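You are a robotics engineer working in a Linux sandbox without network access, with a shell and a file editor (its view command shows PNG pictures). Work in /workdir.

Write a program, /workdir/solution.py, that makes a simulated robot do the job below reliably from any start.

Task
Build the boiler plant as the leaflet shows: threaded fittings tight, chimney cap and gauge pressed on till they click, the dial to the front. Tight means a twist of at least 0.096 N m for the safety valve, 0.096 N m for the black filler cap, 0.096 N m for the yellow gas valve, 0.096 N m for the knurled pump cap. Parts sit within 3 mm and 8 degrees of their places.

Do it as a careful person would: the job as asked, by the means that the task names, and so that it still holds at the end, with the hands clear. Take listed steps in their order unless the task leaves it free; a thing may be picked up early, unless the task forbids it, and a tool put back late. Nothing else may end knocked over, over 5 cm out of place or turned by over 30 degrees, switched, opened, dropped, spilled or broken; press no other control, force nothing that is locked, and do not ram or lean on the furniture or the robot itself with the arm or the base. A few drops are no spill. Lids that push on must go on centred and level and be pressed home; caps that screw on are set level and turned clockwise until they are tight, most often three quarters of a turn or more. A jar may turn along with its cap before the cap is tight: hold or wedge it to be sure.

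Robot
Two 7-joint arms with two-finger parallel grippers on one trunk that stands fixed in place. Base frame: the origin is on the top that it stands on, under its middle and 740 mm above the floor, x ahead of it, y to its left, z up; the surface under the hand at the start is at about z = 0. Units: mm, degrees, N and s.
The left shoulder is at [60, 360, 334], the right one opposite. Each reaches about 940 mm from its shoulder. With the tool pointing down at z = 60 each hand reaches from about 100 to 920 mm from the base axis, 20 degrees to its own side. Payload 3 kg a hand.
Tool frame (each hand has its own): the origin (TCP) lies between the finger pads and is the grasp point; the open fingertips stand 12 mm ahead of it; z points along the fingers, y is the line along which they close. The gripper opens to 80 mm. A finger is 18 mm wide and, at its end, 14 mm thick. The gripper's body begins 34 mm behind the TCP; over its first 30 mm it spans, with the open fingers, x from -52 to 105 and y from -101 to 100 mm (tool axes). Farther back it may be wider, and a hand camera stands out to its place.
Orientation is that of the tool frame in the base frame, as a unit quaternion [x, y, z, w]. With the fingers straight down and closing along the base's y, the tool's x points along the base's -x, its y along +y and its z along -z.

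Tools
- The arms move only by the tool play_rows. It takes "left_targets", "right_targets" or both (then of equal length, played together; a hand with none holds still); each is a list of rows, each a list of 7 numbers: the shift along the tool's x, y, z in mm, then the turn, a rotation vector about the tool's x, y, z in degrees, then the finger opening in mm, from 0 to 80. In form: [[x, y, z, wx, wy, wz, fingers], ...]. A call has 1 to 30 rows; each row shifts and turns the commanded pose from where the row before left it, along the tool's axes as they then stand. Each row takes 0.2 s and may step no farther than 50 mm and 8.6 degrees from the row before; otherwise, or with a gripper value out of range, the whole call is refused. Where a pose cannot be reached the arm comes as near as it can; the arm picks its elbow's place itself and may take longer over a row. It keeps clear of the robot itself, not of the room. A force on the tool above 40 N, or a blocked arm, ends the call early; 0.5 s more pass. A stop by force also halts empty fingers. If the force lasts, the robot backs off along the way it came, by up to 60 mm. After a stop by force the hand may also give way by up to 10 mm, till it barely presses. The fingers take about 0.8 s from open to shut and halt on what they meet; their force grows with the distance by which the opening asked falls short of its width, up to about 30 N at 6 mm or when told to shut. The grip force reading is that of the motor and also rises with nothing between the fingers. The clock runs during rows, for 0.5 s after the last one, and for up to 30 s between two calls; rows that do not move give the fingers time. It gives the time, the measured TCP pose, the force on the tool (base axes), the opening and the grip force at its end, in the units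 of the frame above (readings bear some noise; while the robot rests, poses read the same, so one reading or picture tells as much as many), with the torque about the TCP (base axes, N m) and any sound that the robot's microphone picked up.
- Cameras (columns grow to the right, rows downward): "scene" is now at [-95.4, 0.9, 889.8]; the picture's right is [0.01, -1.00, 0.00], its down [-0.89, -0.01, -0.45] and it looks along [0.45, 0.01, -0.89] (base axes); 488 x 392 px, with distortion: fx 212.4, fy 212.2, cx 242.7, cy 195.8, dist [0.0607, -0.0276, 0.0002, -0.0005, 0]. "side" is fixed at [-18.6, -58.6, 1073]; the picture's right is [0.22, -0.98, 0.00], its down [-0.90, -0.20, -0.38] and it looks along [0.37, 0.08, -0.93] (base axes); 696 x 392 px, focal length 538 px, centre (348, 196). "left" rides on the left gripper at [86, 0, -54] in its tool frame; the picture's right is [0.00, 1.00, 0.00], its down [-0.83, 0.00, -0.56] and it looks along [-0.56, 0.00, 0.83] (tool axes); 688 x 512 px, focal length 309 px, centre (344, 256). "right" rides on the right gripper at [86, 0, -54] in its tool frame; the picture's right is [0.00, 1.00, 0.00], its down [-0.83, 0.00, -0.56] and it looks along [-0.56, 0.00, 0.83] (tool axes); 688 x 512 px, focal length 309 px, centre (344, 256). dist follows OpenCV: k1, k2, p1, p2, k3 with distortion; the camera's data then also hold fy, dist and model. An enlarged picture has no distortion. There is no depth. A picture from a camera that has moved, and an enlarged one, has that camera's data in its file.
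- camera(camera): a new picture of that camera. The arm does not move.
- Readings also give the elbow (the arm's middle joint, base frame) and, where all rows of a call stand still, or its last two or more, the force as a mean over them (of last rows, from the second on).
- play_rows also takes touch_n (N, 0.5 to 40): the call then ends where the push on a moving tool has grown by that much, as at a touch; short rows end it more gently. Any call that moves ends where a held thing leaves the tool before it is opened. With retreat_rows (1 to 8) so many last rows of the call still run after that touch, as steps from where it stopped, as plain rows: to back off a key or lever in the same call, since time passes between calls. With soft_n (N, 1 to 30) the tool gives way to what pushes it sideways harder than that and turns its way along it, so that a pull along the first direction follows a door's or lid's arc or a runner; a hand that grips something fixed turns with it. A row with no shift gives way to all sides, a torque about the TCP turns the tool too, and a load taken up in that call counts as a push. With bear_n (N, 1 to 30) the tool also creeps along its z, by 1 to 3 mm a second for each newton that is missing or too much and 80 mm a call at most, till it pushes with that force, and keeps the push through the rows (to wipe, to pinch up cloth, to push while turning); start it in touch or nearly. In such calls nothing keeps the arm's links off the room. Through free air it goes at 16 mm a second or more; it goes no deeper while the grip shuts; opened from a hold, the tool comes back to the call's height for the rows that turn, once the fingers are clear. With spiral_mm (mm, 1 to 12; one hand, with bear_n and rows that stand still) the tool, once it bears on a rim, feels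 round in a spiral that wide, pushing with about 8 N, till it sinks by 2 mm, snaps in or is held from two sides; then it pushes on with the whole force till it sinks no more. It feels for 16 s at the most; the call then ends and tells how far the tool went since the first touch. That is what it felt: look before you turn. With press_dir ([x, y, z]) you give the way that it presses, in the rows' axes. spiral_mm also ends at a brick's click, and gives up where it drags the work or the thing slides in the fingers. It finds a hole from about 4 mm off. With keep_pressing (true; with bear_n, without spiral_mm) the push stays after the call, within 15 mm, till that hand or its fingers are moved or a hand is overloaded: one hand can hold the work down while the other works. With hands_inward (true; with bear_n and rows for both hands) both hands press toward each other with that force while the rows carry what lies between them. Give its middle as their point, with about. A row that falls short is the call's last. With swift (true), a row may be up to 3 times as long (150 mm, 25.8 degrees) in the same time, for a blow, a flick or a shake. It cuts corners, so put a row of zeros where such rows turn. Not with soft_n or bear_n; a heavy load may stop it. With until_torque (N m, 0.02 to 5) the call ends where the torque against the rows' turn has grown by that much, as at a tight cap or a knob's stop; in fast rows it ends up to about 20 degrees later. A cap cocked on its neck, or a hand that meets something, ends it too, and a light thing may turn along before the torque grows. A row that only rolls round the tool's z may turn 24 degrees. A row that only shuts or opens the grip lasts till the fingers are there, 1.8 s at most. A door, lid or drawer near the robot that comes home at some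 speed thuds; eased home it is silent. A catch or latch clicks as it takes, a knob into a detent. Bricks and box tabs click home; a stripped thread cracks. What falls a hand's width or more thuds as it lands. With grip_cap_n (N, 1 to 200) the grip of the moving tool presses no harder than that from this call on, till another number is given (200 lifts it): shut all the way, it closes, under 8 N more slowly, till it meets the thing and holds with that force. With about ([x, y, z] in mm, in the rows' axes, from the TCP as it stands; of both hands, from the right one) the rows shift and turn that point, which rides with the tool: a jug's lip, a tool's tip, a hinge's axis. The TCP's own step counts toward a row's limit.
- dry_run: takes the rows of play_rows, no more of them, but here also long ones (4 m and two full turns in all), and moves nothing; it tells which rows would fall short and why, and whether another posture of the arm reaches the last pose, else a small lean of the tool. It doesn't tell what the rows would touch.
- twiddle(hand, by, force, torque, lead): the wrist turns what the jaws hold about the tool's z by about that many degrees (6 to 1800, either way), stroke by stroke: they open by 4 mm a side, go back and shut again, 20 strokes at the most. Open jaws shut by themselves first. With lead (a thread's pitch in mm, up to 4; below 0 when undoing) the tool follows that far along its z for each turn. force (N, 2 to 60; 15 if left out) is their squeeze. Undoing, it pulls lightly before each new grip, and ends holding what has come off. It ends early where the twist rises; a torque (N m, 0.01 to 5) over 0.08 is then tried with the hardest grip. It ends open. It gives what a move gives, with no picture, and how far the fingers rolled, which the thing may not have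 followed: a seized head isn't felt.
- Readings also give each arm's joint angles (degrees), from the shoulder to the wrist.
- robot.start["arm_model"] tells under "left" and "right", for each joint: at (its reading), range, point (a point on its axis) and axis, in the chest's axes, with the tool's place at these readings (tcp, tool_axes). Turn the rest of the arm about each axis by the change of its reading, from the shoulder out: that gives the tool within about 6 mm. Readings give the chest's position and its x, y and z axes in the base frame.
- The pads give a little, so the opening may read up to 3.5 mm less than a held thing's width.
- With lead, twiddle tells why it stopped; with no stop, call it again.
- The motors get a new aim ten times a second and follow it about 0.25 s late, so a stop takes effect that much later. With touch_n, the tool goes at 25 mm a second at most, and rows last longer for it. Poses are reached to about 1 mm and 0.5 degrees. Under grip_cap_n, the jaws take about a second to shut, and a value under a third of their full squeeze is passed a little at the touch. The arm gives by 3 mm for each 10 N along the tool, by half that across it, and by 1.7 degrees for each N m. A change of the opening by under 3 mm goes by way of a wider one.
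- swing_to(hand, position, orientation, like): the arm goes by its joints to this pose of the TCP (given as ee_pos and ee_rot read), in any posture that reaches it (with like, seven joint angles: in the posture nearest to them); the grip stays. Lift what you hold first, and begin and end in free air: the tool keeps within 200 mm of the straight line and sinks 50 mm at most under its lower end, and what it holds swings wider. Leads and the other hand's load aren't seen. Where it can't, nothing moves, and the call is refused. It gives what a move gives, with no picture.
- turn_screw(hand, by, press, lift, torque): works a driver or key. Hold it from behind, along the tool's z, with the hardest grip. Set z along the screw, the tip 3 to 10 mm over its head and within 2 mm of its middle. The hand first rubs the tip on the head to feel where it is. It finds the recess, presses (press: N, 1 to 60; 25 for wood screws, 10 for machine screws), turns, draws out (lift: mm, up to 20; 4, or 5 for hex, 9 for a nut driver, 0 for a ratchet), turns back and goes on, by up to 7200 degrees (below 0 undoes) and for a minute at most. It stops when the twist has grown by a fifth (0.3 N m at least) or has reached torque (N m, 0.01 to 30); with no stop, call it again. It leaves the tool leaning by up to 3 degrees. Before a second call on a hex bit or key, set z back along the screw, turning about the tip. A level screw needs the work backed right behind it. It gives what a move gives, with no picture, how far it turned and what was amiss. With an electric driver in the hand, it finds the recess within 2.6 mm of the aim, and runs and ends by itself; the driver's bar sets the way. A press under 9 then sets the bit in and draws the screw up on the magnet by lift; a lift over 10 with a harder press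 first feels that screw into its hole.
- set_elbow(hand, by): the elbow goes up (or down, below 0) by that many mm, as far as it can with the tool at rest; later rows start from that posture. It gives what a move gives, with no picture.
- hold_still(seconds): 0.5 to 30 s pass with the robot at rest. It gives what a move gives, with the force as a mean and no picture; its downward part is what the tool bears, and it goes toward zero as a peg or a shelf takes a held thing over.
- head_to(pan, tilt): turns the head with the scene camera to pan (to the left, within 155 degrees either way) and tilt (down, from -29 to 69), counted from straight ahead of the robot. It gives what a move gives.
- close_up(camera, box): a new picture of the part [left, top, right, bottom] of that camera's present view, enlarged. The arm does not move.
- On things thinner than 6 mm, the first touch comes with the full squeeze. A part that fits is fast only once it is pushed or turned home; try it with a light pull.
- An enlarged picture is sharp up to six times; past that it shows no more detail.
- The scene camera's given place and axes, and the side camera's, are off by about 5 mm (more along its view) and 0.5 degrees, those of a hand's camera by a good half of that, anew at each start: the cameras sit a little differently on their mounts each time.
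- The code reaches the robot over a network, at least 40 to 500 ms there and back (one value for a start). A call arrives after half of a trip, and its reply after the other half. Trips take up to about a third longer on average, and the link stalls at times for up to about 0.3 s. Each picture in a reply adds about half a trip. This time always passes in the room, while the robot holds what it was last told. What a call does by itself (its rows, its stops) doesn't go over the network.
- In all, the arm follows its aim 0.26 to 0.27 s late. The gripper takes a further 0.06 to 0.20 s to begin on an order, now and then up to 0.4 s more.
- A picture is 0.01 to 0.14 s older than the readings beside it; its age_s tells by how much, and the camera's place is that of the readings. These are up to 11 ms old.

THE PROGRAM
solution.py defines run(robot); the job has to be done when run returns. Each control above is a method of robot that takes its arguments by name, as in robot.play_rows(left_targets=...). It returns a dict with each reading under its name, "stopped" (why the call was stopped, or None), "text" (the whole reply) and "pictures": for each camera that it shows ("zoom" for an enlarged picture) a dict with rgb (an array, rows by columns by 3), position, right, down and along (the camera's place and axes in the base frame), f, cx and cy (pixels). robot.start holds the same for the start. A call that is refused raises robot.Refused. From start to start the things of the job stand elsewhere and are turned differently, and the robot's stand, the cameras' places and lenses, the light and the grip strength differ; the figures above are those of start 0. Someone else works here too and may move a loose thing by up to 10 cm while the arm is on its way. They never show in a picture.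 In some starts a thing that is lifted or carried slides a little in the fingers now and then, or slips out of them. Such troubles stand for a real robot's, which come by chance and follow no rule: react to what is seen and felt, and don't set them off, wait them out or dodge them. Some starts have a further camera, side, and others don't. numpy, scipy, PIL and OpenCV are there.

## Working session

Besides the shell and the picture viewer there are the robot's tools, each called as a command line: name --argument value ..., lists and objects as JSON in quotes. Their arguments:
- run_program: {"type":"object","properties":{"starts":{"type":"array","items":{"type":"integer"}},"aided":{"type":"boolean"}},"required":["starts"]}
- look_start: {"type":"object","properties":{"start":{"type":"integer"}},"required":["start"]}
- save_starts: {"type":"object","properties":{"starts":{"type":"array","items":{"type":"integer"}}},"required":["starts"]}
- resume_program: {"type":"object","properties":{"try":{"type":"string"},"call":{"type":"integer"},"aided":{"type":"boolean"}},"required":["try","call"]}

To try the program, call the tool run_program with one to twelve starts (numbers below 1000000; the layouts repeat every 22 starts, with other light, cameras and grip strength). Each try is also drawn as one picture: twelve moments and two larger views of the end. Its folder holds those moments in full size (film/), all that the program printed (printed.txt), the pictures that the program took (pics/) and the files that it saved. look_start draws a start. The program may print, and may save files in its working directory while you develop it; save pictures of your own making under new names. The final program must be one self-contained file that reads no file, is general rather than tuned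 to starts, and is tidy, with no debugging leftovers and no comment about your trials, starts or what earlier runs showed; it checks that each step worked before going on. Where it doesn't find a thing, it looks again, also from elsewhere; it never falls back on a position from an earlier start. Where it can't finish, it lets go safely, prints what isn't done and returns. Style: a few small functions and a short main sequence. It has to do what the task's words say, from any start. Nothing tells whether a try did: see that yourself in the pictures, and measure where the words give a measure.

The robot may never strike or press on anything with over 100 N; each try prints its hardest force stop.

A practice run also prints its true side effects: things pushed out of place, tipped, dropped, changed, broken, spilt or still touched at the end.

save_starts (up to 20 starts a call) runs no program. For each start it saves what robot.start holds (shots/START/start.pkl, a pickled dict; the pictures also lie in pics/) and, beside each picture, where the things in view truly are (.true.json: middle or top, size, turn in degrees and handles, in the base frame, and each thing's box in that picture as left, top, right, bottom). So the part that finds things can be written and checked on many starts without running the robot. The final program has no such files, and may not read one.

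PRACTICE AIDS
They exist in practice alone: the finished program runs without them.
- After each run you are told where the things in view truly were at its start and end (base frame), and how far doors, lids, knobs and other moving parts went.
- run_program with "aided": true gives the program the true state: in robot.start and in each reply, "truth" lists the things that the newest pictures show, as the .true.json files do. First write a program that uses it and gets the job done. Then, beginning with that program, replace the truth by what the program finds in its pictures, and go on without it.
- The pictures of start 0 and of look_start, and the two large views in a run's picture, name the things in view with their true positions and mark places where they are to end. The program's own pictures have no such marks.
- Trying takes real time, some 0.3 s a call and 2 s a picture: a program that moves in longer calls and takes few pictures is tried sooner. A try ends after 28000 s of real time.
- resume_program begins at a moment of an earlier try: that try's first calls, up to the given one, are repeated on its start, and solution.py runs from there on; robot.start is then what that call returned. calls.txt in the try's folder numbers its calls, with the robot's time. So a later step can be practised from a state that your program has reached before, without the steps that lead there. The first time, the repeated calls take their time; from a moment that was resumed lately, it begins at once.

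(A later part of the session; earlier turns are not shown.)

```bash
cd /workdir; cat src/45_view* src/50_edges* src/25_room*
```

```text
# ---------------------------------------------------------------- views

class View:
    """A picture of a hand's camera: the whole, or enlarged round a point."""

    def __init__(self, arm, point=None, radius=None):
        self.arm, self.hand, self.offset = arm, arm.pose, np.zeros(3)
        self.robot_parts = [part for each in ARMS for part in each.solids] + [(WRIST, arm.other.pose)]
        self.arm_balls = np.concatenate([arm.body[:5], arm.other.body[:10], POST_BALLS])
        if radius is None:
            picture = arm.robot.camera(camera=arm.side)["pictures"][arm.side]
        else:
            seen = carry(inv(arm.pose @ LENS @ arm.mount), [point])[0]
            half = np.clip(309 * radius * np.linalg.norm(seen) / seen[2] ** 2, 43, 256) * np.array([344 / 256, 1])
            centre = np.clip(309 * seen[:2] / seen[2] + [344, 256], half, [688, 512] - half)
            box = np.r_[centre - half, centre + half].round().astype(int).tolist()
            picture = arm.robot.close_up(camera=arm.side, box=box)["pictures"]["zoom"]
        self.rgb, self.f, self.centre = picture["rgb"], picture["f"], np.array([picture["cx"], picture["cy"]]) - 0.5
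        self.given = frame(picture["position"], np.column_stack([picture[k] for k in ("right", "down", "along")]))
        keep_view(self)  # dev

    @property
    def pose(self):
        return frame(self.offset) @ self.given @ self.arm.mount

    @property
    def eye(self):
        return self.pose[:3, 3]

    def project(self, points):
        pose = self.pose.astype(points.dtype)
        seen = (points - pose[:3, 3]) @ pose[:3, :3]
        return seen[..., :2] * (self.f / np.maximum(seen[..., 2:], 1)) + self.centre.astype(points.dtype)


def viewpoints(point, distances, slopes):
    """Tool poses from which the camera sees a point, and the directions from that point to the camera."""
    heading, slope, distance = np.array(list(itertools.product(range(0, 360, 15), slopes, distances)), float).T
    sight = (turn("z", heading) @ turn("y", slope))[:, :3, 0] * -1
    turned = turn("z", heading) @ turn("y", np.clip(slope - 64, -30, 8)) @ TOOL_DOWN
    return frame(point + sight * distance[:, None] - (turned @ LENS)[:, :3, 3]) @ turned, sight


def go_and_see(arms, point, relief, distances, slopes, dislike, helping=False):
    """Brings one of the arms to where its camera has the best free sight of a point."""
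    poses, sights = viewpoints(point, distances, slopes)
    choices = []
    for arm in arms:
        angles, strain = arm.strain(poses, relief)
        points = carry(poses, hand_points(arm.opening)[::3])
        cost = strain + dislike(sights, (poses @ LENS)[:, :3, 3]) + abs(angles - arm.reads("joint angles")).max(1) / 150
        cost += np.maximum(relief.depth(points).max(1) + 18, 0) * 10 + np.maximum(70 - post_room(points), 0) ** 2 / 100
        cost += np.maximum(-arm.sign * poses[:, 1, 3], 0) / 100 + 1.5 * (not helping and not arm.other.parked)
        choices += [(cost[k], arm.side, k, arm, angles[k]) for k in np.nonzero((strain < 8) & (cost < 40))[0]]
    failed = []
    for _, _, k, arm, angles in sorted(choices):
        way = np.linspace(arm.reads("joint angles"), angles, 12)[1:]
        fresh = len(failed) < 5 and all(other is not arm or angle(sights[k], sight) > 25 for other, sight in failed)
        if fresh and (not helping or ball_gap(arm.balls(way), arm.other.body).min() > 40):
            if not helping:
                arm.other.park(relief)
            if arm.drive(arm.way_to(poses[k], relief)):
                return arm
            failed.append((arm, sights[k]))
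    return None


def unlike(earlier):
    """A dislike for sights near earlier ones."""
    return lambda sights, eyes: sum(6 * np.exp(-(angle(sights, e) / 40) ** 2) for e in earlier)


def survey(points, floor, distances, slopes, count):
    """Whole pictures of each point from several sides, taken from above a least height."""
    views, relief = [], Relief(floor=floor)
    for point in points:
        sights = []
        for _ in range(count):
            arm = go_and_see([ARMS[int(point[1] < 0)]], point, relief, distances, slopes, unlike(sights))
            if arm:
                views.append(View(arm))
                sights.append(views[-1].eye - point)
    return views


def close_look(point, radius, earlier, without=(), arms=ARMS, targets=None):
    """One more enlarged picture of a point, with a free sight and from another side than these; none if it can't be had."""
    bodies = [(thing.shape, thing.pose) for thing in standing() if thing not in without]
    bodies += arms[0].other.solids if len(arms) == 1 else []
    quads = np.concatenate([carry(pose, shape.quads) for shape, pose in bodies])
    targets = point + radius / 4 * spread(6) * [1, 1, 0] if targets is None else targets

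    def dislike(sights, eyes):
        blocked = np.mean([hidden(eyes, target, quads) for target in targets], axis=0)
        return 12 * blocked + unlike([eye - point for eye in earlier])(sights, eyes) + np.linalg.norm(eyes - point, axis=1) / 100

    distances = np.array([180, 240, 320]) + radius / 2
    arm = go_and_see(arms, point, Relief(), distances, [32, 45, 58], dislike, helping=len(arms) == 1)
    return [View(arm, point, radius)] if arm else []


def look_at(point, radius, without, count=2):
    """Enlarged pictures of a point from several sides."""
    views = []
    for _ in range(count):
        views += close_look(point, radius, [view.eye for view in views], without)
    return views


# ---------------------------------------------------------------- fitting outlines to the pictures' edges

def in_sight(view, points, things):
    """Which points show in a picture, with neither these things nor the robot in front of them."""
    uv, eye = view.project(points), view.eye
    shown = (uv > 3).all(1) & (uv < np.array(view.rgb.shape[1::-1]) - 4).all(1)
    rays, bodies = unit(points - eye), view.robot_parts + [(thing.shape, thing.pose) for thing in things]
    for shape, pose in bodies:
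        toward = carry(pose, [shape.middle])[0] - eye
        near = shown & (np.linalg.norm(np.cross(rays, toward), axis=1) < shape.radius)
        if near.any():
            back = inv(pose)
            shown[near] = ~hidden(carry(back, points[near]), carry(back, [eye])[0], shape.quads)
    toward = view.arm_balls[:, :3] - eye
    along = np.clip(rays @ toward.T, 0, np.linalg.norm(points - eye, axis=1)[:, None])
    return shown & (np.linalg.norm(rays[:, None] * along[..., None] - toward, axis=2) > view.arm_balls[:, 3]).all(1)


def visible_outline(thing, view, most=400):
    """Points of a thing's outline that show in a picture, the directions across them (own axes), and weights."""
    points, across, contour = thing.shape.outline(carry(inv(thing.pose), [view.eye])[0])
    uv = view.project(carry(thing.pose, points))
    keep = np.nonzero((uv > 3).all(1) & (uv < view.rgb.shape[1::-1]).all(1))[0]
    every = len(keep) // most + 1
    keep = keep[::every]
    keep = keep[in_sight(view, carry(thing.pose, points[keep]), standing())]
    return points[keep], across[keep], np.where(contour[keep], 0.1, 0.06), every


def edge_peaks(view, points, across, reach):
    """For each outline point, the offsets (mm) and strengths of the picture's four best edges along it."""
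    pixel = np.linalg.norm(points.mean(0) - view.eye) / view.f
    step = max(0.8 * pixel, reach / 20)
    count = max(np.ceil(reach / step), 2)
    t = np.arange(-count - 3, count + 4) * step
    sideways = np.cross(across, unit(points - view.eye)) * max(1.5 * pixel, 0.3)
    grid = (points[:, None] + sideways[:, None] * np.c_[[-1, 0, 1]])[:, :, None] + across[:, None, None] * t[:, None]
    uv = view.project(grid.reshape(len(points), -1, 3).astype("f4"))
    tone = cv2.remap(view.rgb, uv, None, cv2.INTER_LINEAR, borderMode=cv2.BORDER_REPLICATE).astype("f4")
    tone = (tone / (tone.mean(1, keepdims=True) + 25)).reshape(len(points), 3, len(t), 3)
    tone = (tone[:, :, :-2] + 2 * tone[:, :, 1:-1] + tone[:, :, 2:]) / 4
    line = tone.mean(1)
    slope = np.linalg.norm(line[:, 2:] - line[:, :-2], axis=2)
    skew = np.linalg.norm(tone[:, 2, 2:-2] - tone[:, 0, 2:-2], axis=2) * step / np.linalg.norm(sideways[0])
    left, mid, right = slope[:, :-2], slope[:, 1:-1], slope[:, 2:]
    clear = np.maximum(mid - 1.2 * skew - 0.02, 0)
    strength = clear / (clear + 0.12) * (mid > left) * (mid >= right)
    offset = t[3:-3] + step * np.clip(0.5 * (right - left) / (2 * mid - left - right + 1e-6), -0.5, 0.5)
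    best = np.argsort(-strength, axis=1)[:, :4]
    return np.take_along_axis(offset, best, 1), np.take_along_axis(strength, best, 1), np.full(len(points), pixel)


def settle_edges(rates, offsets, strengths, pixels, weights, stiffness, slack, reach):
    """The parameter step that moves the outline points onto edges, trusting ever nearer ones."""
    step = np.zeros(rates.shape[1])
    for width in np.geomspace(reach / 2, reach / 6, 8):
        width = np.hypot(width, 0.5 * pixels)[:, None]
        like = strengths * np.exp(-0.5 * ((offsets - (rates @ step)[:, None]) / width) ** 2)
        share = like / (like.sum(1, keepdims=True) + 0.25) * weights[:, None] / width ** 2
        normal = rates.T @ (rates * share.sum(1)[:, None]) + stiffness
        step = np.linalg.solve(normal, rates.T @ (share * offsets).sum(1) + stiffness @ slack)
    return step, like.max(1)


def play(across, up, tilt, yaw, axes=HERE):
    """The stiffness of a pose that is trusted to so many mm and degrees along and about these axes."""
    both = np.kron(np.eye(2), axes[:3, :3])
    return both @ np.diag(1 / np.r_[np.broadcast_to(across, 2), up, np.broadcast_to(tilt, 2), yaw] ** 2) @ both.T


FLAT, LOOSE, FIXED = play(20, 0.02, 0.01, 10), play(8, 4, 10, 15), play(0.2, 0.2, 0.1, 0.1)


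def fit_outlines(stiffness, views, reaches, mounts=None, most=400):
    """Moves things, each as freely as its stiffness allows, till their outlines lie on the pictures' edges.

    Each picture may shift a little, and the cameras' mounts move too if their stiffness is given.
    Returns for each thing how well its outline is borne out (0 to 1) and how many of its points showed.
    """
    things = list(stiffness)
    blocks = [stiffness[t] for t in things] + [FIXED * 1e6 if mounts is None else mounts] * 2 + [np.eye(3) / 0.3 ** 2] * len(views)
    moved, first = np.zeros(sum(map(len, blocks))), np.cumsum([0] + [len(b) for b in blocks])
    for view in views:
        view.offset = np.zeros(3)
    for number, reach in enumerate(reaches):
        if number < 2:
            outlines = [(i, j, *visible_outline(thing, view, most)) for i, thing in enumerate(things)
                        for j, view in enumerate(views)]
        rows, middles = [], [thing.middle for thing in things]
        for i, j, points, across, weights, every in (o for o in outlines if len(o[2]) > 3):
            view, pose = views[j], things[i].pose
            points, across = carry(pose, points), across @ pose[:3, :3].T
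            rates, lens = np.zeros((len(points), len(moved)), "f4"), view.pose[:3, :3]
            mount, own = first[len(things) + ARMS.index(view.arm)], first[len(things) + 2 + j]
            rates[:, first[i]:first[i] + 6] = np.c_[across, np.radians(np.cross(points - middles[i], across))]
            rates[:, mount:mount + 6] = -np.c_[across @ lens, np.radians(np.cross(points - view.eye, across)) @ lens]
            rates[:, own:own + 3] = -across
            rows.append((rates, *edge_peaks(view, points, across, reach), weights, np.tile([i, every], (len(points), 1))))
        if not rows:
            return dict.fromkeys(things, (0, 0))
        *data, owner = map(np.concatenate, zip(*rows))
        step, like = settle_edges(*data, block_diag(*blocks), -moved, reach)
        moved += step
        steps = np.split(step, first[1:-1])
        for thing, middle, part in zip(things, middles, steps):
            thing.pose = nudge(thing.pose, part, middle)
        for arm, part in zip(ARMS, steps[len(things):]):
            arm.mount = arm.mount @ frame(part[:3]) @ spin(part[3:])
        for view, part in zip(views, steps[len(things) + 2:]):
            view.offset = view.offset + part
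    borne, length = (np.bincount(owner[:, 0], w * owner[:, 1], len(things)) for w in (like, 1))
    return dict(zip(things, zip(borne / (length + 5), length)))


# ---------------------------------------------------------------- room to move

LENS = shift(86, 0, -54) @ turn("y", -34) @ turn("z", 90)
PALM = Shape(block(WHITE, 18, 96, -44, -34), block(WHITE, 20, 102, -101, -40), block(BLACK, 17, 17, -77, -41, shift(-36)))
WRIST = Shape(block(BLACK, 14, 22, -12.5, 12.5, shift(91, 0, -63) @ turn("y", -33)), rod(WHITE, 46, -160, -101),
              block(BLACK, 34, 15, -97, -76, shift(54)), block(WHITE, 32, 45, -146, -104, shift(y=-45)))
FINGER = Shape(block(BLACK, 9, 7.35, -6, 12, shift(y=7.35)), block(WHITE, 10, 6.5, -14, -4, shift(y=14.5)),
               block(WHITE, 10.5, 7.25, -34, -14, shift(y=19.25)))
BODY_POINTS = np.concatenate([PALM.underside(6), WRIST.underside(10)])
SWEPT_POINTS = np.concatenate([BODY_POINTS, PALM.underside(14) - 40 * UP, WRIST.underside(16) - 40 * UP])
FINGER_POINTS = FINGER.underside(3.5)
HAND_CORNERS = np.array([(x, side * y, z) for side in (1, -1) for x, y, z in [
    (-9, 3, 12), (9, 3, 12), (-9, 14, 12), (9, 14, 12), (0, 26, -14), (-52, 16, -41), (-52, 16, -76), (96, 21, -46), (108, 21, -62),
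    *itertools.product((-18, 18), (15, 55, 95), (-34,)), (-20, 101, -45), (20, 101, -45), (0, 101, -100), (-32, 32, -150)]])
POSTS = np.array([(62, 360, 80), (62, -360, 80), (10, 290, 70), (10, -290, 70), (0, 0, 62)])
POST_GAP = 22
POST_BALLS = np.array([(x, y, z, r) for x, y, r in POSTS for z in range(15, 100 if x == 10 else 400, 50)])
BENCH = np.array([[70, -680], [725, 760]])
MARGINS = np.array([0, 1, 2, 3, 5, 8, 13, 20])
CORNER, EXTENT = np.array([-250, -900]), np.array([1150, 1800])


def finger_poses(opening):
    return turn("z", [0, 180]) @ shift(y=opening / 2)


def finger_points(opening):
    return carry(finger_poses(opening), FINGER_POINTS).reshape(-1, 3)


def hand_points(opening):
    return np.concatenate([BODY_POINTS, finger_points(opening)])


def post_room(points, posts=POSTS):
    """How far the nearest of these points stays from the robot's own posts, which are widest a little over the table."""
    wider = np.interp(points[..., 2], [25, 28, 50, 80], [-12, 2, 2, 0])
    return np.min([(np.hypot(points[..., 0] - x, points[..., 1] - y) - wider).min(-1) - r for x, y, r in posts], axis=0)


def wall_room(balls):
    """How far the nearest of these balls stays from the wall behind the table."""
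    return BENCH[1, 0] + 12 - (balls[..., 0] + balls[..., 3]).max(-1)


@lru_cache(60)
def height_patch(shape, pose):
    """A body from above: its first cell, and for each margin its height (in quarter mm) within that margin."""
    points = carry(np.reshape(pose, (4, 4)), shape.cloud)
    cells = np.clip(np.round(points[:, :2] - CORNER).astype(int), 25, EXTENT - 26)
    first = cells.min(0) - 22
    layers = [np.zeros(cells.max(0) - first + 23, np.int16)]
    np.maximum.at(layers[0], tuple((cells - first).T), (4 * points[:, 2]).astype(np.int16))
    layers[0] = cv2.morphologyEx(layers[0], cv2.MORPH_CLOSE, np.ones((3, 3), np.uint8))
    for r in np.diff(MARGINS):
        layers.append(cv2.dilate(layers[-1], cv2.getStructuringElement(cv2.MORPH_ELLIPSE, (2 * r + 1, 2 * r + 1))))
    return first, np.stack(layers, -1)


class Relief:
    """The table from above, with the things found on it and a least height for what is not known yet."""

    def __init__(self, without=(), more=(), floor=0):
        self.heights = np.full((*EXTENT, len(MARGINS)), 4 * floor, np.int16)
        for thing, pose in [(t, t.pose) for t in standing() if t not in without] + list(more):
            (x, y), patch = height_patch(thing.shape, tuple(pose.ravel().round(3)))
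            part = self.heights[x:x + len(patch), y:y + patch.shape[1]]
            np.maximum(part, patch, out=part)
        self.heights = self.heights.reshape(-1, len(MARGINS))

    def cells(self, points):
        x, y = (np.clip(points[..., k] + (0.5 - CORNER[k]), 0, EXTENT[k] - 1).astype(np.int32) for k in (0, 1))
        return x * EXTENT[1] + y

    def depth(self, points, margin=-1):
        """How far each point lies under the tops within a margin of it."""
        return self.heights[self.cells(points), margin] / 4 - points[..., 2]

    def room(self, poses, points):
        """For each pose, how near (up to the widest margin) the nearest of the points that it carries comes."""
        room, points = np.full(len(poses), float(MARGINS[-1])), points.astype("f4")
        for first in range(0, len(poses), 100):
            moved = carry(poses[first:first + 100].astype("f4"), points)
            which, k = np.nonzero(self.depth(moved) > -MARGINS[-1])
            near = moved[which, k]
            above = near[:, 2:] - self.heights[self.cells(near)] / np.float32(4)
            np.minimum.at(room, first + which, np.minimum(above, MARGINS).max(1))
        return room
```

```bash
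cd /workdir; cat src/55_colours*
```

```text
# ---------------------------------------------------------------- finding things by their colours

# Each material as a mixture. A term holds its share, then the means and the spreads of
# log(red / green), log(blue / green) and log(green), in hundredths, with the table's green made TABLE_GREEN.
TABLE_GREEN = np.array([80, 96, 82])
PALETTE = {
    GREEN: [(95, -17, -14, 469, 4, 4, 17), (5, -17, -14, 430, 5, 5, 30), (30, 62, 6, 410, 4, 3, 13)],
    ENAMEL: [(5, -25, -14, 388, 9, 9, 28), (61, -35, -14, 440, 6, 4, 15), (34, -19, -5, 454, 5, 5, 19)],
    WOOD: [(3, 19, -21, 400, 7, 5, 28), (10, 21, -18, 449, 4, 5, 27), (87, 19, -17, 482, 4, 4, 17)],
    BRASS: [(55, 22, -67, 423, 14, 15, 23), (8, -2, -40, 423, 7, 10, 27), (28, 18, -48, 478, 6, 12, 34),
            (9, 8, -25, 540, 4, 13, 15)],
    COPPER: [(5, 59, -65, 362, 7, 14, 25), (34, 48, -50, 403, 7, 9, 20), (33, 36, -36, 419, 10, 8, 20),
             (23, 33, -28, 467, 6, 6, 30), (5, 20, -15, 535, 8, 8, 15)],
    LAGGING: [(78, 42, -26, 402, 6, 8, 29), (22, 30, -8, 444, 6, 8, 17)],
    BLACK: [(29, 10, -6, 354, 7, 7, 18), (30, -8, -7, 345, 7, 7, 30), (10, 19, -13, 355, 6, 8, 30),
            (31, 2, 9, 413, 4, 5, 30)],
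    STEEL: [(25, 0, 6, 457, 5, 6, 28), (25, 1, 6, 521, 4, 6, 25), (25, -14, -10, 415, 7, 5, 25),
            (25, 22, -16, 425, 6, 5, 25)],
    RED: [(65, 87, -9, 351, 13, 7, 28), (25, 67, 3, 425, 12, 5, 23), (10, 40, 5, 460, 12, 6, 25)],
    BLUE: [(46, -22, 28, 391, 15, 11, 34), (31, -35, 49, 428, 7, 6, 20), (22, -20, 41, 460, 5, 5, 18)],
    YELLOW: [(15, 23, -75, 430, 9, 23, 17), (55, 24, -87, 481, 4, 13, 22), (30, 18, -55, 502, 5, 11, 16)],
    WHITE: [(30, 0, -2, 480, 7, 6, 20), (70, 4, 0, 516, 4, 5, 16)],
    PAPER: [(100, 3, 2, 500, 6, 6, 30)],
}
HUE_LOW, HUE_STEP, HUE_COUNT = np.array([-60, -120, 260]), np.array([4, 4, 14]), np.array([45, 48, 22])
ON_TABLE, ON_PLATE, ON_BOARD, ON_ANY, COVERED = range(5)
SIDES = spin([(0, 0, 0), (180, 0, 0), (0, 90, 0), (90, 0, 0), (0, -90, 0), (-90, 0, 0)])


def gain_table():
    """For each material, background and colour: from 1 where the colour speaks for the material to -1 against."""
    hues = HUE_LOW + (np.indices(HUE_COUNT).reshape(3, -1).T + 0.5) * HUE_STEP
    like = np.array([sum(t[0] * np.exp(-0.5 * (((hues - t[1:4]) / t[4:]) ** 2).sum(1)) / np.prod(t[4:])
                         for t in PALETTE[m]) for m in range(len(PALETTE))])
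    ground = np.stack([*like[:3], like[:3].max(0)])
    gains = np.zeros((len(like), 5, len(hues)), "f4")
    for m, own in enumerate(like):
        rival = 0.3 * np.delete(like, [GREEN, ENAMEL, WOOD, PAPER, m], 0).max(0)
        blame = 0 if m in (ENAMEL, WOOD, PAPER) else 0.5
        gains[m, :4] = (own - ground - blame * rival) / (own + ground + rival + 1e-4)
    gains[STEEL] = gains[STEEL].clip(-0.15)
    return gains.reshape(len(like), -1)


GAINS = gain_table()


def bench_grid(spacing, low=BENCH[0], high=BENCH[1], z=0):
    x, y = np.meshgrid(*(np.arange(a, b, spacing) for a, b in zip(low, high)), indexing="ij")
    return np.stack([x, y, np.full(x.shape, z)], -1).astype("f4")


def pixels(view, points):
    """Each point's pixel, by its number; what falls outside goes to the picture's rim."""
    u, v = np.moveaxis(view.project(points) + np.float32(0.5), -1, 0)
    high, wide = view.rgb.shape[:2]
    return v.clip(0, high - 1).astype(np.int32) * wide + u.clip(0, wide - 1).astype(np.int32)


def balance_colours(views):
    """Sets each camera's colour gains so that the table has its usual green."""
    for arm in ARMS:
        rgb = np.concatenate([v.rgb.reshape(-1, 3)[pixels(v, bench_grid(15))] for v in views if v.arm is arm]).reshape(-1, 3)
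        red, green, blue = rgb.T.astype(float)
        arm.gains = TABLE_GREEN / np.median(rgb[(green > 1.02 * red) & (green > 1.05 * blue) & (green < 1.4 * red)], axis=0)


def find_bench(views):
    """Draws in the far and the side edges of the region searched to those of the green table."""
    grid = bench_grid(5)
    colours = np.array([view.colours[pixels(view, grid)] for view in views])
    seen = colours < HUE_COUNT.prod()
    green = (GAINS[GREEN, colours + seen * ON_BOARD * HUE_COUNT.prod()] > 0.95).sum(0) > 0.5 * seen.sum(0)
    for axis in (0, 1):
        on = np.moveaxis(grid, axis, 0)[green.mean(1 - axis) > 0.12, 0, axis]
        BENCH[:, axis] = on[0], on[-1] - 5


def cover(view, bodies, balls=()):
    """Takes the pixels that these bodies and balls fill out of a picture's colours."""
    mask = np.zeros(view.rgb.shape[:2], np.uint8)
    for shape, pose in bodies:
        quads = shape.quads[(shape.materials != WOOD) & (shape.materials != ENAMEL)]
        for quad in view.project(carry(pose, quads)).clip(-2e4, 2e4).round().astype(np.int32):
            cv2.fillConvexPoly(mask, quad, 1)
    for ball in balls:
        rim = ball[:3] + ball[3] * SIGHTS
        if carry(inv(view.pose), rim)[:, 2].min() > 10:
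            cv2.fillConvexPoly(mask, cv2.convexHull(view.project(rim).clip(-2e4, 2e4).astype(np.int32)), 1)
    size = 2 * int(1.2 + view.f / 350) + 1
    view.colours[cv2.dilate(mask, np.ones((size, size), np.uint8)).ravel() > 0] = COVERED * HUE_COUNT.prod()


def read_colours(view, known):
    """Notes each pixel's colour and background, leaving out the robot, the known things and the room beyond."""
    tone = np.log(np.minimum(view.rgb * view.arm.gains.astype("f4"), 255) + 12) * 100
    hue = np.stack([tone[..., 0] - tone[..., 1], tone[..., 2] - tone[..., 1], tone[..., 1]])
    bins = [((h - low) / step).astype(np.int32) for h, low, step in zip(hue, HUE_LOW.tolist(), HUE_STEP.tolist())]
    corner = BENCH[0] - [120, 0]
    plan = np.full((BENCH[1] - corner)[::-1], ON_TABLE, np.uint8)
    for margin in (7, -7):
        for thing, ground in ((BOARD, ON_BOARD), (RACK, ON_BOARD), (PLATE, ON_PLATE)):
            if thing in known:
                box = (thing.shape.corners.max(0) + margin) * [(1, 1, 0), (-1, 1, 0), (-1, -1, 0), (1, -1, 0)]
                cv2.fillConvexPoly(plan, (carry(thing.pose, box)[:, :2] - corner).astype(np.int32),
                                   ON_ANY if margin > 0 else ground)
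    lens = np.array([[view.f, 0, view.centre[0]], [0, view.f, view.centre[1]], [0, 0, 1]])
    ground = cv2.warpPerspective(plan, lens @ (inv(view.pose) @ shift(*corner, 6))[:3, [0, 1, 3]], view.rgb.shape[1::-1],
                                 flags=cv2.INTER_NEAREST, borderValue=COVERED)
    ground[[0, -1]] = ground[:, [0, -1]] = COVERED
    view.colours = (ground.astype(np.int32) * HUE_COUNT.prod() + np.ravel_multi_index(bins, HUE_COUNT, "clip")).astype(np.int32).ravel()
    cover(view, view.robot_parts + [(thing.shape, thing.pose) for thing in known], view.arm_balls)


def best_views(point, views, count=7):
    """The pictures that show the surroundings of a point best."""
    around = (point + 15 * spread(12)).astype("f4")
    worth = [np.mean(v.colours[pixels(v, around)] < COVERED * HUE_COUNT.prod()) ** 2 * v.f / np.linalg.norm(point - v.eye)
             for v in views]
    return [views[k] for k in np.argsort(worth)[::-1][:count] if worth[k] > 0.2 * max(worth)]


def explained(thing, poses, views, every=1):
    """How much of a picture (square mm, on average) each pose of a thing accounts for by its colours."""
    points, materials, shown = thing.shape.dabs
    points, materials, shown = points[::every], materials[::every], shown[:, ::every]
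    moved, back, total = carry(poses.astype("f4"), points), inv(poses), np.zeros(len(poses))
    for view in views:
        sight = np.argmax((carry(back, [view.eye])[:, 0] - thing.shape.middle) @ SIGHTS.T, axis=1)
        total += (GAINS[materials, view.colours[pixels(view, moved)]] * shown[sight]).sum(1)
    return total * every / max(len(views), 1)


def improve(thing, poses, views, spreads, rounds=9):
    """Each of these poses moved, by trial, to where the thing accounts for more; and for how much it does."""
    chance, weights = np.random.default_rng(0), np.log(11 / np.arange(1, 11))
    for size in np.geomspace(1, 0.15, rounds):
        steps = chance.normal(size=(len(poses), 25, 6)) * spreads * size
        steps, middles = np.concatenate([steps, -steps], 1), carry(poses, [thing.shape.middle])
        tried = nudge(poses.repeat(50, 0), steps.reshape(-1, 6), middles[:, 0].repeat(50, 0))
        best = np.argsort(-explained(thing, tried, views, 2).reshape(-1, 50), axis=1)[:, :10, None]
        poses = nudge(poses, weights @ np.take_along_axis(steps, best, 1) / weights.sum(), middles[:, 0])
    return poses, explained(thing, poses, views)


def likely_spots(part, views, low, high, count):
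    """The spots between two corners where the pictures agree best on a part's main colours."""
    gain = (0.5 * GAINS[part.shape.shares > 0.2].max(0) + GAINS[part.shape.shares.argmax()].clip(-0.25)).clip(-0.4)
    spacing = 3 + part.shape.radius / 15
    grid = np.stack([bench_grid(spacing, np.maximum(low, BENCH[0] + 25), np.minimum(high, BENCH[1] - 30), z)
                     for z in np.linspace(6, 1.8 * part.shape.middle[2] + 6, 4)])
    colours = np.array([view.colours[pixels(view, grid)] for view in views])
    votes = gain[colours].sum(0) / ((colours < COVERED * HUE_COUNT.prod()).sum(0) + 0.15 * len(views))
    blur = np.sqrt(part.shape.area) / 5 / spacing
    votes, spots = np.max([cv2.GaussianBlur(layer, (0, 0), blur) for layer in votes], axis=0), []
    votes -= cv2.GaussianBlur(votes, (0, 0), 6 * blur).clip(0)
    along, behind, _ = np.moveaxis(carry(inv(LEAFLET.pose), grid[1]), 2, 0)
    votes[(post_room(grid[1][:, :, None]) < 0) | (abs(along) < 220) & (behind > -70)] = -1
    for _ in range(count):
        spots.append(grid[1].reshape(-1, 3)[votes.argmax()])
        votes[np.linalg.norm(grid[1] - spots[-1], axis=2) < 10 + 0.6 * part.shape.radius] = -1
    return spots


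def same_pose(thing, A, B):
    """How far (mm) the thing's corners lie from one pose to the other, allowing for its symmetry."""
    points = thing.shape.corners[::len(thing.shape.corners) // 40 + 1]
    return np.linalg.norm(carry(A @ thing.twins, points) - carry(B, points), axis=2).max(1).min()


def distinct(thing, poses, amounts, count):
    """The best few of these poses that differ from each other and account for nearly as much as the best."""
    kept = []
    for k in np.argsort(-amounts)[:6 * count]:
        if len(kept) < count and amounts[k] >= amounts.max() - 0.4 * abs(amounts.max()) and all(
                same_pose(thing, poses[k], pose) > 0.5 * thing.shape.radius for pose in kept):
            kept.append(poses[k])
    return np.array(kept)


def resting_poses(part, spot, views, reach, count):
    """The best few ways in which a part may stand or lie near a spot, improved by trial, and their amounts."""
    steps = frame(list(itertools.product((-reach, 0, reach), (-reach, 0, reach), (0, 9))))
    poses = []
    for k, side in enumerate(SIDES[:{1: 6, 2: 4}.get(len(part.twins), 3)] @ frame(-part.shape.heart)):
        headings = turn("z", range(0, 360 // len(part.twins) if k < 2 else 360, 15))
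        poses.append(shift(*spot[:2], -carry(side, part.shape.corners)[:, 2].min()) @ headings @ side)
    poses = steps @ np.concatenate(poses)[:, None]
    amounts = explained(part, poses.reshape(-1, 4, 4), views[:5], 4).reshape(len(poses), -1)
    starts = distinct(part, poses[np.arange(len(poses)), amounts.argmax(1)], amounts.max(1), count)
    return improve(part, starts, views, np.repeat([2 + part.shape.radius / 15, 4 + part.shape.radius / 5], 3))


def best_guess(part, views, low, high, effort):
    """The pose between two corners in which a part accounts for most, that amount, and the pictures used."""
    found = []
    for spot in likely_spots(part, views, low, high, 4 * effort):
        near = best_views(spot, views)
        poses, amounts = resting_poses(part, spot, near, 2 + effort * part.shape.radius / 10, 1 + effort)
        found += [(poses[k], amounts[k], near) for k in np.argsort(-amounts)[:effort]]
    worth = np.array([amount * min(len(near) / 4, 1) for _, amount, near in found]) / part.shape.area
    close = np.nonzero(worth > worth.max() - 0.3 * effort)[0]
    for k in close if len(close) > 1 else []:
        part.pose = found[k][0]
        worth[k] += 1.5 * effort * fit_outlines({part: LOOSE}, found[k][2], (4, 2), most=160)[part][0]
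    part.pose = None
    note("  guess", part.name, *["%s %.2f %.2f |" % (carry(f[0], [part.shape.middle])[0].round(), f[1] / part.shape.area, w) for f, w in zip(found, worth)])  # dev
    return found[worth.argmax()]


def choose(thing, poses, views, reaches=(4, 2.5, 1.5), stiffness=LOOSE):
    """Gives a thing the pose, grown from one of these, that edges and colours bear out best; returns how well."""
    top = thing.shape.corners[thing.shape.corners[:, 2] > thing.shape.corners[:, 2].max() - 0.5]
    stands_on_head = np.ptp(top[:, :2], axis=0).min() > 0.5 * top[0, 2]
    results = []
    for thing.pose in poses:
        edges, length = fit_outlines({thing: stiffness}, views, reaches, most=160)[thing]
        colours = explained(thing, thing.pose[None], views)[0] / thing.shape.area
        odd = np.interp(thing.pose[2, 2], [-0.8, -0.4, 0.6, 0.9], [0.03 if stands_on_head else 0.2, 0.02, 0.02, 0])
        results.append((edges, length, colours, odd, thing.pose))
    usual = np.mean([result[1] for result in results]) + 1
    edges, _, colours, _, thing.pose = max(results, key=lambda r: (r[0] - 0.15) * r[1] / usual + 0.5 * r[2] - r[3])
    note("  choose", thing.name, thing.middle, "tilt %.0f" % angle(thing.pose[:3, 2], UP), " | ".join("%.2f %.2f %.2f t%.0f" % (r[0], r[1] / usual, r[2], angle(r[4][:3, 2], UP)) for r in results))  # dev
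    return edges, colours


def flat_pose(thing, views, away_from=None):
    """The pose, flat on the table, in which a big thing accounts for most in all the pictures."""
    spots = bench_grid(55, BENCH[0] + 90, BENCH[1] - 60).reshape(-1, 3)
    if away_from is not None:
        spots = spots[np.linalg.norm(spots - away_from, axis=1) > 260]
    poses = (frame(spots)[:, None] @ turn("z", range(0, 360, 20))).reshape(-1, 4, 4)
    poses = poses[np.argsort(-explained(thing, poses, views, 8))[:8]]
    poses, amounts = improve(thing, poses, views, [25, 25, 0, 0, 0, 10], 12)
    return poses[amounts.argmax()]


def find_plate(views):
    for view in views:
        read_colours(view, [BOARD, RACK])
    return choose(PLATE, flat_pose(PLATE, views) @ turn("z", [0, 180]), views, (10, 5, 2.5), FLAT)


def find_furniture(views):
    """Finds the boards, the leaflet and the bedplate, and by them how the cameras sit on their mounts."""
    balance_colours(views)
    for view in views:
        read_colours(view, [])
    find_bench(views)
    for view in views:
        read_colours(view, [])
    LEAFLET.pose, BOARD.pose = flat_pose(LEAFLET, views), flat_pose(BOARD, views)
    RACK.pose = flat_pose(BOARD, views, BOARD.middle)
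    fit_outlines(dict.fromkeys([BOARD, RACK], FLAT), views, [30, 16, 8, 4], play(3, 3, 0.3, 0.3), 200)
    results, boards = [], [BOARD.pose, RACK.pose]
    for k, flip in itertools.product((0, 1), (0, 180)):
        BOARD.pose, RACK.pose = boards[1 - k], boards[k] @ turn("z", flip)
        results.append((fit_outlines({RACK: FLAT}, views, [5, 3])[RACK][0], BOARD.pose, RACK.pose))
    note("racks", [round(r[0], 2) for r in results], "bench", BENCH.ravel())  # dev
    _, BOARD.pose, RACK.pose = max(results, key=lambda result: result[0])
    find_plate(views)
    return fit_outlines(dict.fromkeys(FURNITURE, FLAT), views, [25, 12, 6, 3])


def settle_on(part, pose, views):
    """Tries all the ways in which a part may rest where this pose has it; tells whether the best is borne out."""
    poses, amounts = resting_poses(part, carry(pose, [part.shape.heart])[0], views, 2, 10)
    edges, colours = choose(part, [pose, *distinct(part, poses, amounts, 7)], views)
    part.trust = edges, colours  # dev
    return edges > 0.26 and colours > 0.04 and edges + colours > 0.42


def find_parts(parts, views, low=BENCH[0], high=BENCH[1]):
    """Finds parts in the pictures; tells whether all are sure. What accounts for most takes its pixels first."""
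    sure = []
    for part in parts:
        part.pose = None
    for view in views:
        read_colours(view, standing())
    for effort in (1, 2, 3):
        guesses = {part: (None, 1.3 * part.shape.area, []) for part in parts if part.pose is None}
        while guesses:
            part = max(guesses, key=lambda each: guesses[each][1])
            pose, amount, near = guesses.pop(part)
            if pose is None or explained(part, pose[None], near)[0] < amount - 0.1 * abs(amount):
                guesses[part] = best_guess(part, views, low, high, effort)
                continue
            sure += [part] * int(settle_on(part, pose, near))
            if part in sure or effort == 3:
                for view in views:
                    cover(view, [(part.shape, part.pose)])
            else:
                part.pose = None
    return len(sure) == len(parts)
```

```bash
cd /workdir; cat src/60_grasp*
```

```text
# ---------------------------------------------------------------- choosing grasps

Grasp = namedtuple("Grasp", "cost arm pose width opening goal stroke", defaults=[None, 0])
Goal = namedtuple("Goal", "pose hosts depth finish")
RELEASE, BARRED = np.array([0, 5]), 100
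CHANCE = np.random.default_rng(1)


def ticks(half, step):
    return np.arange(-(half // step), half // step + 1) * step


def firmness(on_pad):
    """How widely (mm) a pad bears on a face, given by its points (x, z) from the pad's middle."""
    weight = np.clip((9 - abs(on_pad).max(2)) / 4, 0, 1)[..., None]
    share = weight / (weight.sum(1, keepdims=True) + 1e-6)
    scatter = ((share * on_pad ** 2).sum(1) - (share * on_pad).sum(1) ** 2).sum(1)
    return np.minimum(np.sqrt(scatter + 0.5), 4.5) * weight.max((1, 2))


def pad_places(face, points, width):
    """Where (x, z) the pads can close on a face with the hand clear of these points; how firm, also after a slide."""
    size, out = np.linalg.norm(face, axis=1).max(), abs(points[:, 1]) - width / 2
    across = ticks(size + 7, 1.3 + size / 12)
    x, central = points[:, 0] - across[:, None], abs(points[:, 1]) < 24
    fingers, palm = (abs(x) < 10.5) & (out > 0.6) & (out < 34), abs(x) < 21
    box, camera = central & (abs(x + 36) < 19), central & (abs(x - 92) < 20)
    deepest = (points[:, 2] + np.select([fingers, palm, box, camera], [-13, 33.2, 39.5, 43], 999)).min(1)
    places = np.stack(np.broadcast_arrays(across[:, None], np.minimum(across - 3, deepest[:, None])), -1).reshape(-1, 2)
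    on_pad = face[:, ::2] - places[:, None] - [0, 3]
    return places, firmness(on_pad), firmness(on_pad + [0, 7])


@lru_cache(None)
def holds(part):
    """Tool poses, in a part's frame, that hold it: each with its width, its flaw and a number for its direction."""
    found, skin = [], part.shape.skin(1.5 + part.shape.radius / 40)
    flips = turn("z", [0] if part.round else [0, 180])
    for (centre, width, high, broad), tilt, flip in itertools.product(part.grips, range(-175, 181, 5), flips):
        turned = turn("y", tilt) @ TOOL_DOWN @ flip
        face = [(x, 0, z) for x in ticks(broad, 1 + broad / 6) for z in ticks(high, 1 + high / 8)]
        places, firm, slid = pad_places(carry(inv(turned), face), carry(inv(centre @ turned), skin), width)
        places, firm = places[firm > 0.8], (0.7 * firm + 0.3 * np.minimum(firm, slid))[firm > 0.8]
        tools = turned @ frame(np.insert(places, 1, 0, axis=1))
        flaw = 7 / firm + abs(tools[:, 0, 3]) * (0.05 + part.shape.area / 15000) + max(width - 66, 0) / 4
        drawn_back = tools[:, :3, 3] * -np.sign(turned[:3, 2].round(3))
        better = (drawn_back >= drawn_back[:, None] - 1).all(2) & (flaw < flaw[:, None] + 0.03)
        rank = flaw - 0.02 * drawn_back.sum(1) + np.arange(len(flaw)) * 1e-7
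        keep = ~(better & (rank < rank[:, None])).any(1)
        found.append(np.broadcast_arrays(width, flaw[keep], len(found)) + (centre @ tools[keep],))
    return [np.concatenate(column) for column in zip(*found)]


def lean_costs(poses, tools, widths):
    """For each hold (rows) and each pose of the part (columns), what the tool's lean costs; the table bars some."""
    x, y, z, height = np.moveaxis(poses[:, 2] @ tools, 2, 0)
    lowest = np.minimum.reduce([12 * z - 9 * abs(x) - (widths[:, None] / 2 + 17) * abs(y),
                                -36 * z - 18 * abs(x) - 99 * abs(y), 100 * x - 50 * z - 22 * abs(y)])
    return 4 * (1 + z) + 2 * abs(x) + 5 * abs(y) + BARRED * ((z > -0.35) | (height + lowest < 0.9))


def plainly_blocked(tools, widths, relief):
    """At which tool poses some corner of the hand, with its fingers at these widths, is in a thing or a post."""
    points = HAND_CORNERS + widths[:, None, None] / 2 * np.sign(HAND_CORNERS) * [0, 1, 0] * (HAND_CORNERS[:, 2:] > -30)
    points = carry(tools.astype("f4"), points.astype("f4"))
    blocked = relief.depth(points, 0).max(1) > 0
    near = ~blocked & (post_room(tools[:, None, :3, 3]) < 130)
    blocked[near] = post_room(points[near]) < POST_GAP
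    return blocked


def reach_costs(poses, tools, widths, leans, kinds, relief):
    """These lean costs plus the strain, for each arm; for the strain, holds of one direction count alike."""
    k, t = np.nonzero(leans < BARRED)
    leans[k, t] += BARRED * plainly_blocked(poses[t] @ tools[k], widths[k], relief)
    k, t = np.nonzero(leans < BARRED)
    _, first, same = np.unique(kinds[k] * len(poses) + t, return_index=True, return_inverse=True)
    costs = np.array([leans, leans])
    for arm, cost in zip(ARMS, costs if len(k) else []):
        strain = arm.strain(poses[t[first]] @ tools[k[first]], relief)[1][same]
        cost[k, t] += strain + BARRED * (strain > 8)
    return costs


def room_costs(tools, openings, relief, wanted=True):
    """For each wanted tool pose, what the nearness of things to the hand costs, with its fingers at these openings."""
    room, free = np.zeros(len(tools)), np.ones(len(tools), bool) & wanted
    fingers = np.concatenate([finger_points(opening) for opening in openings])
    room[free] = relief.room(tools[free], fingers)
    near = (room > 0.9) & (post_room(tools[:, None, :3, 3]) < 150)
    if near.any():
        room[near] = np.minimum(room[near], post_room(carry(tools[near], np.r_[fingers, BODY_POINTS][::2])) - POST_GAP)
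    room[room > 0.9] = np.minimum(room[room > 0.9], 0.6 * relief.room(tools[room > 0.9], SWEPT_POINTS) + 0.2)
    return np.where(room > 0.9, 5 / room.clip(0.9), BARRED)


def with_room_to_turn(costs, goal):
    """Costs of stances round a part's axis, raised for a part to be screwed where the hand can't turn clockwise."""
    ahead = [np.roll(costs, k, -1).clip(0, 12) for k in range(costs.shape[-1] // 6 + 1)]
    return costs + (np.mean(np.maximum.accumulate(ahead), axis=0) - ahead[0]) / 2 * (goal.finish == "screw")


def plan(part, goal, limit, relief, whim):
    """The cheapest grasp under a limit with which an arm can take a part to a goal."""
    twins = turn("z", np.degrees(np.arctan2(part.pose[2, 1], part.pose[2, 0])) * part.round) @ part.twins
    (widths, flaws, kinds, tools), both = holds(part), (part.pose @ twins, goal.pose() @ part.twins)
    leans = [lean_costs(poses, tools, widths) for poses in both]
    keep = flaws + leans[0].min(1) + leans[1].min(1) + 2 < limit
    widths, flaws, kinds, tools = widths[keep], flaws[keep], kinds[keep], tools[keep]
    taking, setting = (reach_costs(poses, tools, widths, lean[keep], kinds, relief) for poses, lean in zip(both, leans))
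    taking += flaws[:, None] + whim * CHANCE.random((2, kinds.max(initial=0) + 1, len(twins)))[:, kinds]
    floors, best, budget = (taking.min(2) + setting.min(2)).min(0) + 1.5, None, 600
    for k in np.argsort(floors):
        budget -= 10 if best else 1
        if floors[k] > limit or budget < 0:
            break
        room = room_costs(both[1] @ tools[k], widths[k] + RELEASE, relief, setting[:, k].min(0) < limit)
        costs = taking[:, k] + with_room_to_turn(setting[:, k] + room, goal).min(1, keepdims=True)
        for opening in np.minimum(widths[k] + [16, 7], 80):
            total = costs + 8 / (opening - widths[k])
            total += room_costs(both[0] @ tools[k], [opening], relief, total.min(0) < limit)
            side, twin = np.unravel_index(total.argmin(), total.shape)
            if total.min() < limit:
                limit = total.min()
                best = Grasp(limit, ARMS[side], twins[twin] @ tools[k], widths[k], opening, goal)
    return best


def first_plan(part, goals, whim=0):
    """The cheapest grasp toward the first of these goals that there is one for."""
    relief = Relief([part])
    return next(filter(None, (plan(part, goal, limit + whim, relief, whim) for goal in goals for limit in (7, 30))), None)


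def turning_grasp(part, whim):
    """The grasp that gives a part on its thread the longest and safest strokes."""
    (widths, flaws, kinds, tools), relief = holds(part), Relief([part])
    stances, strokes = shift(*part.pose[:2, 3], part.place[2, 3]) @ turn("z", range(0, -360, -3)), np.arange(3, 112, 3)
    flaws = flaws + whim * CHANCE.random(len(flaws)) + 4 * (widths.max() - widths)
    leans = lean_costs(stances, tools, widths) + flaws[:, None]
    best, limit = None, 40

    def totals(costs):
        worst = np.maximum.accumulate([np.roll(costs, -k, -1) for k in range(len(strokes) + 1)])[1:]
        return worst.T + 150 / strokes

    for k in np.argsort(leans[:, 0]):
        if leans[k, 0] + 3 > limit:
            break
        costs = leans[k] + room_costs(stances @ tools[k], widths[k] + RELEASE, relief)
        for arm in ARMS if totals(costs).min() < limit - 0.3 else []:
            strain = arm.strain(stances @ tools[k], relief)[1]
            total = totals(costs + strain + BARRED * (strain > 8))
            if total.min() < limit:
                (stance, stroke), limit = np.unravel_index(total.argmin(), total.shape), total.min()
                pose = inv(part.pose) @ stances[stance] @ tools[k]
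                best = Grasp(limit, arm, pose, widths[k], widths[k] + RELEASE[1], stroke=strokes[stroke])
    return best


def final_goal(part):
    return Goal(lambda: shift(z=part.thread) @ part.place, part.hosts, part.depth - part.thread, part.finish)


def holder_goals(part):
    """The part's holder, if it has one, that is free, and the part does not stand upright in or near it."""
    if part.holder is None or apart(frame(part.pose[:3, 3]), frame((RACK.pose @ part.holder)[:3, 3]))[0] < 6 * part.pose[2, 2]:
        return []
    free = Relief([part, RACK]).depth(carry(RACK.pose @ part.holder, part.shape.cloud), 3).max() < 0
    return [Goal(lambda: RACK.pose @ part.holder, [RACK], 8, None)] * int(free)


def free_spots(part):
    """Three flat spots with room round them for the hand, between the boards' outer ends, and out of the way."""
    ends = np.concatenate([carry(board.pose, board.shape.corners)[:, 1] for board in (BOARD, RACK)])
    spots = bench_grid(15, (200, ends.min()), (570, min(ends.max(), BENCH[1, 1] - 70))).reshape(-1, 3)
    relief, ring = Relief([part]), bench_grid(12, (-132, -132), (133, 133)).reshape(-1, 3)
    spots[:, 2] = relief.depth(spots, 0)
    reach, heights = np.linalg.norm(ring, axis=1), relief.depth(spots[:, None] + ring, 5)
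    cost = np.sqrt((np.maximum(heights + 10 - reach / 20, 0) ** 2).mean(1)) + abs(spots - [350, 0, 0]).sum(1) / 100
    under = relief.depth(spots[:, None] + min(part.shape.radius + 3, 75) * np.r_[SIGHTS, SIGHTS / 2] * [1, 1, 0], 0)
    cost += BARRED * ((abs(under) > 0.6).any(1) | (spots[:, 2] > 11)) + np.maximum(170 - post_room(spots[:, None]), 0) / 5
    cost += BARRED * (abs(carry(inv(PLATE.pose), spots)) < np.add([160, 110, 99], part.shape.radius)).all(1)
    for awaited in {*loose()[:1]} - {part}:
        cost += np.maximum(280 - np.linalg.norm(spots - awaited.middle, axis=1), 0) / 8
    for _ in range(3):
        spot = spots[cost.argmin()]
        if cost.min() < BARRED:
            yield spot
        cost += BARRED * (np.linalg.norm(spots - spot, axis=1) < 130)


def laid_down(part, sides):
    """Poses in which a part, turned as one of these sides and then headed any way, rests flat at a free spot."""
    relief = Relief([part])
    for side, spot, heading in itertools.product(sides, free_spots(part), range(0, 360, 45)):
        pose = turn("z", heading) @ side @ frame(-part.shape.middle)
        corners = carry(pose, part.shape.corners)
        flat = abs(relief.depth(spot + corners * [1, 1, 0], 2)).max() < 0.6
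        if flat and not (heading and part.round and side[2, 2] > 0.99):
            yield frame(spot - UP * corners[:, 2].min()) @ pose


def table_goals(part):
    """Goals at free spots for a part: upright ones, then lying ones, or for one on its head, tipping ones."""
    lying = SIDES[2:{1: 6, 2: 4}.get(len(part.twins), 3)]
    lying = turn("y", 120) if part.pose[2, 2] < -0.8 else lying[np.argmax(lying[:, 2, :3] @ part.pose[2, :3])]
    for pose in laid_down(part, [HERE] if part.pose[2, 2] > 0.8 else [HERE, lying]):
        yield Goal(lambda pose=pose: pose, [], 0, None)


def leads_on(part, goal):
    """Whether a part that has come to this goal could go on to its place or its holder, or be stood up."""
    with posed({part: goal.pose()}):
        upright = itertools.islice(table_goals(part), 0 if part.pose[2, 2] > 0.8 else 2)
        return first_plan(part, [final_goal(part), *holder_goals(part), *upright])


def can_take(part):
    return plan(part, Goal(lambda: part.pose, [], 0, None), 60, Relief([part]), 0)


def grasp_aside(part, whim, anyhow=False):
    """The grasp that takes a part to its holder or to a free spot; unless anyhow, one from which it can go on.

    A part too near a post is taken with the pads' edges: the grasp is chosen as if it lay a little farther out.
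    """
    actual, from_posts = part.pose, part.middle[:2] - POSTS[:, :2]
    outward = unit(from_posts[np.linalg.norm(from_posts, axis=1).argmin()])
    for short in (0, 3, 5, 7, 9) if post_room(part.middle[None]) < 85 else (0,):
        with posed({part: shift(*short * outward) @ actual}):
            goals = itertools.chain([] if short else holder_goals(part), table_goals(part)) if can_take(part) else []
            for step in filter(None, (first_plan(part, [goal], whim) for goal in goals)):
                if anyhow or step.goal.hosts or part.pose[2, 2] < -0.8 or leads_on(part, step.goal):
                    return step._replace(pose=inv(actual) @ part.pose @ step.pose)
    return None


def next_grasp(part, whim):
    return first_plan(part, [final_goal(part)], whim) or grasp_aside(part, whim)


def stance(arm, part, hold, opening, goal, relief):
    """The turn about its axis with which a part so held is best set at a goal, and what that costs."""
    tools = (turn("z", range(0, 360, 5)) if part.round else part.twins) @ inv(hold)
    poses = goal.pose() @ tools
    costs = room_costs(poses, opening + RELEASE, relief)
    costs += (costs >= BARRED) * -relief.room(poses, hand_points(opening)).clip(max=1) * 10
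    costs = with_room_to_turn(costs + arm.strain(poses, relief)[1] + 5 * abs(poses[:, 2, 1]), goal)
    return tools[costs.argmin()] @ hold, costs.min()


def blockers(part, whim):
    """Loose parts that keep the hand from a part: of its nearest neighbours, as few as will do."""
    others = sorted(set(loose()) - {part}, key=lambda each: apart(each.pose, part.pose)[0] - each.shape.radius)
    for count in (1, 3, 6, len(others)):
        poses = {each: each.pose for each in others[:count]}
        with posed(dict.fromkeys(poses)):
            grasp, relief = next_grasp(part, whim), Relief([part])
        if grasp:
            twist, _ = stance(grasp.arm, part, inv(grasp.pose), grasp.width, grasp.goal, relief)
            tools = np.array([part.pose, grasp.goal.pose() @ twist]) @ grasp.pose
            alone = [Relief(standing(), [item]) for item in poses.items()]
            costs = [(room_costs(tools, [grasp.opening], one) + grasp.arm.strain(tools, one)[1]).sum() for one in alone]
            least = (room_costs(tools, [grasp.opening], Relief(standing())) + grasp.arm.strain(tools, Relief(standing()))[1]).sum()
            return [each for each, cost in zip(poses, costs) if cost > least + 4] or [others[np.argmax(costs)]]
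    return []


def in_the_way(part):
    """Whether a loose part lies on the bedplate, or so near that the plant would shut it in."""
    x, y, _ = abs(carry(inv(PLATE.pose) @ part.pose, part.shape.corners)).T
    gap = np.maximum(x - 140, y - 90).min()
    if not 5 < gap < 110:
        return gap <= 5
    with posed({}):
        for each in PARTS[:PARTS.index(part)]:
            each.pose = each.pose if each.built else each.place
        way_out = first_plan(part, [final_goal(part), *itertools.islice(table_goals(part), 1)])
    return not way_out or way_out.cost > 20
```

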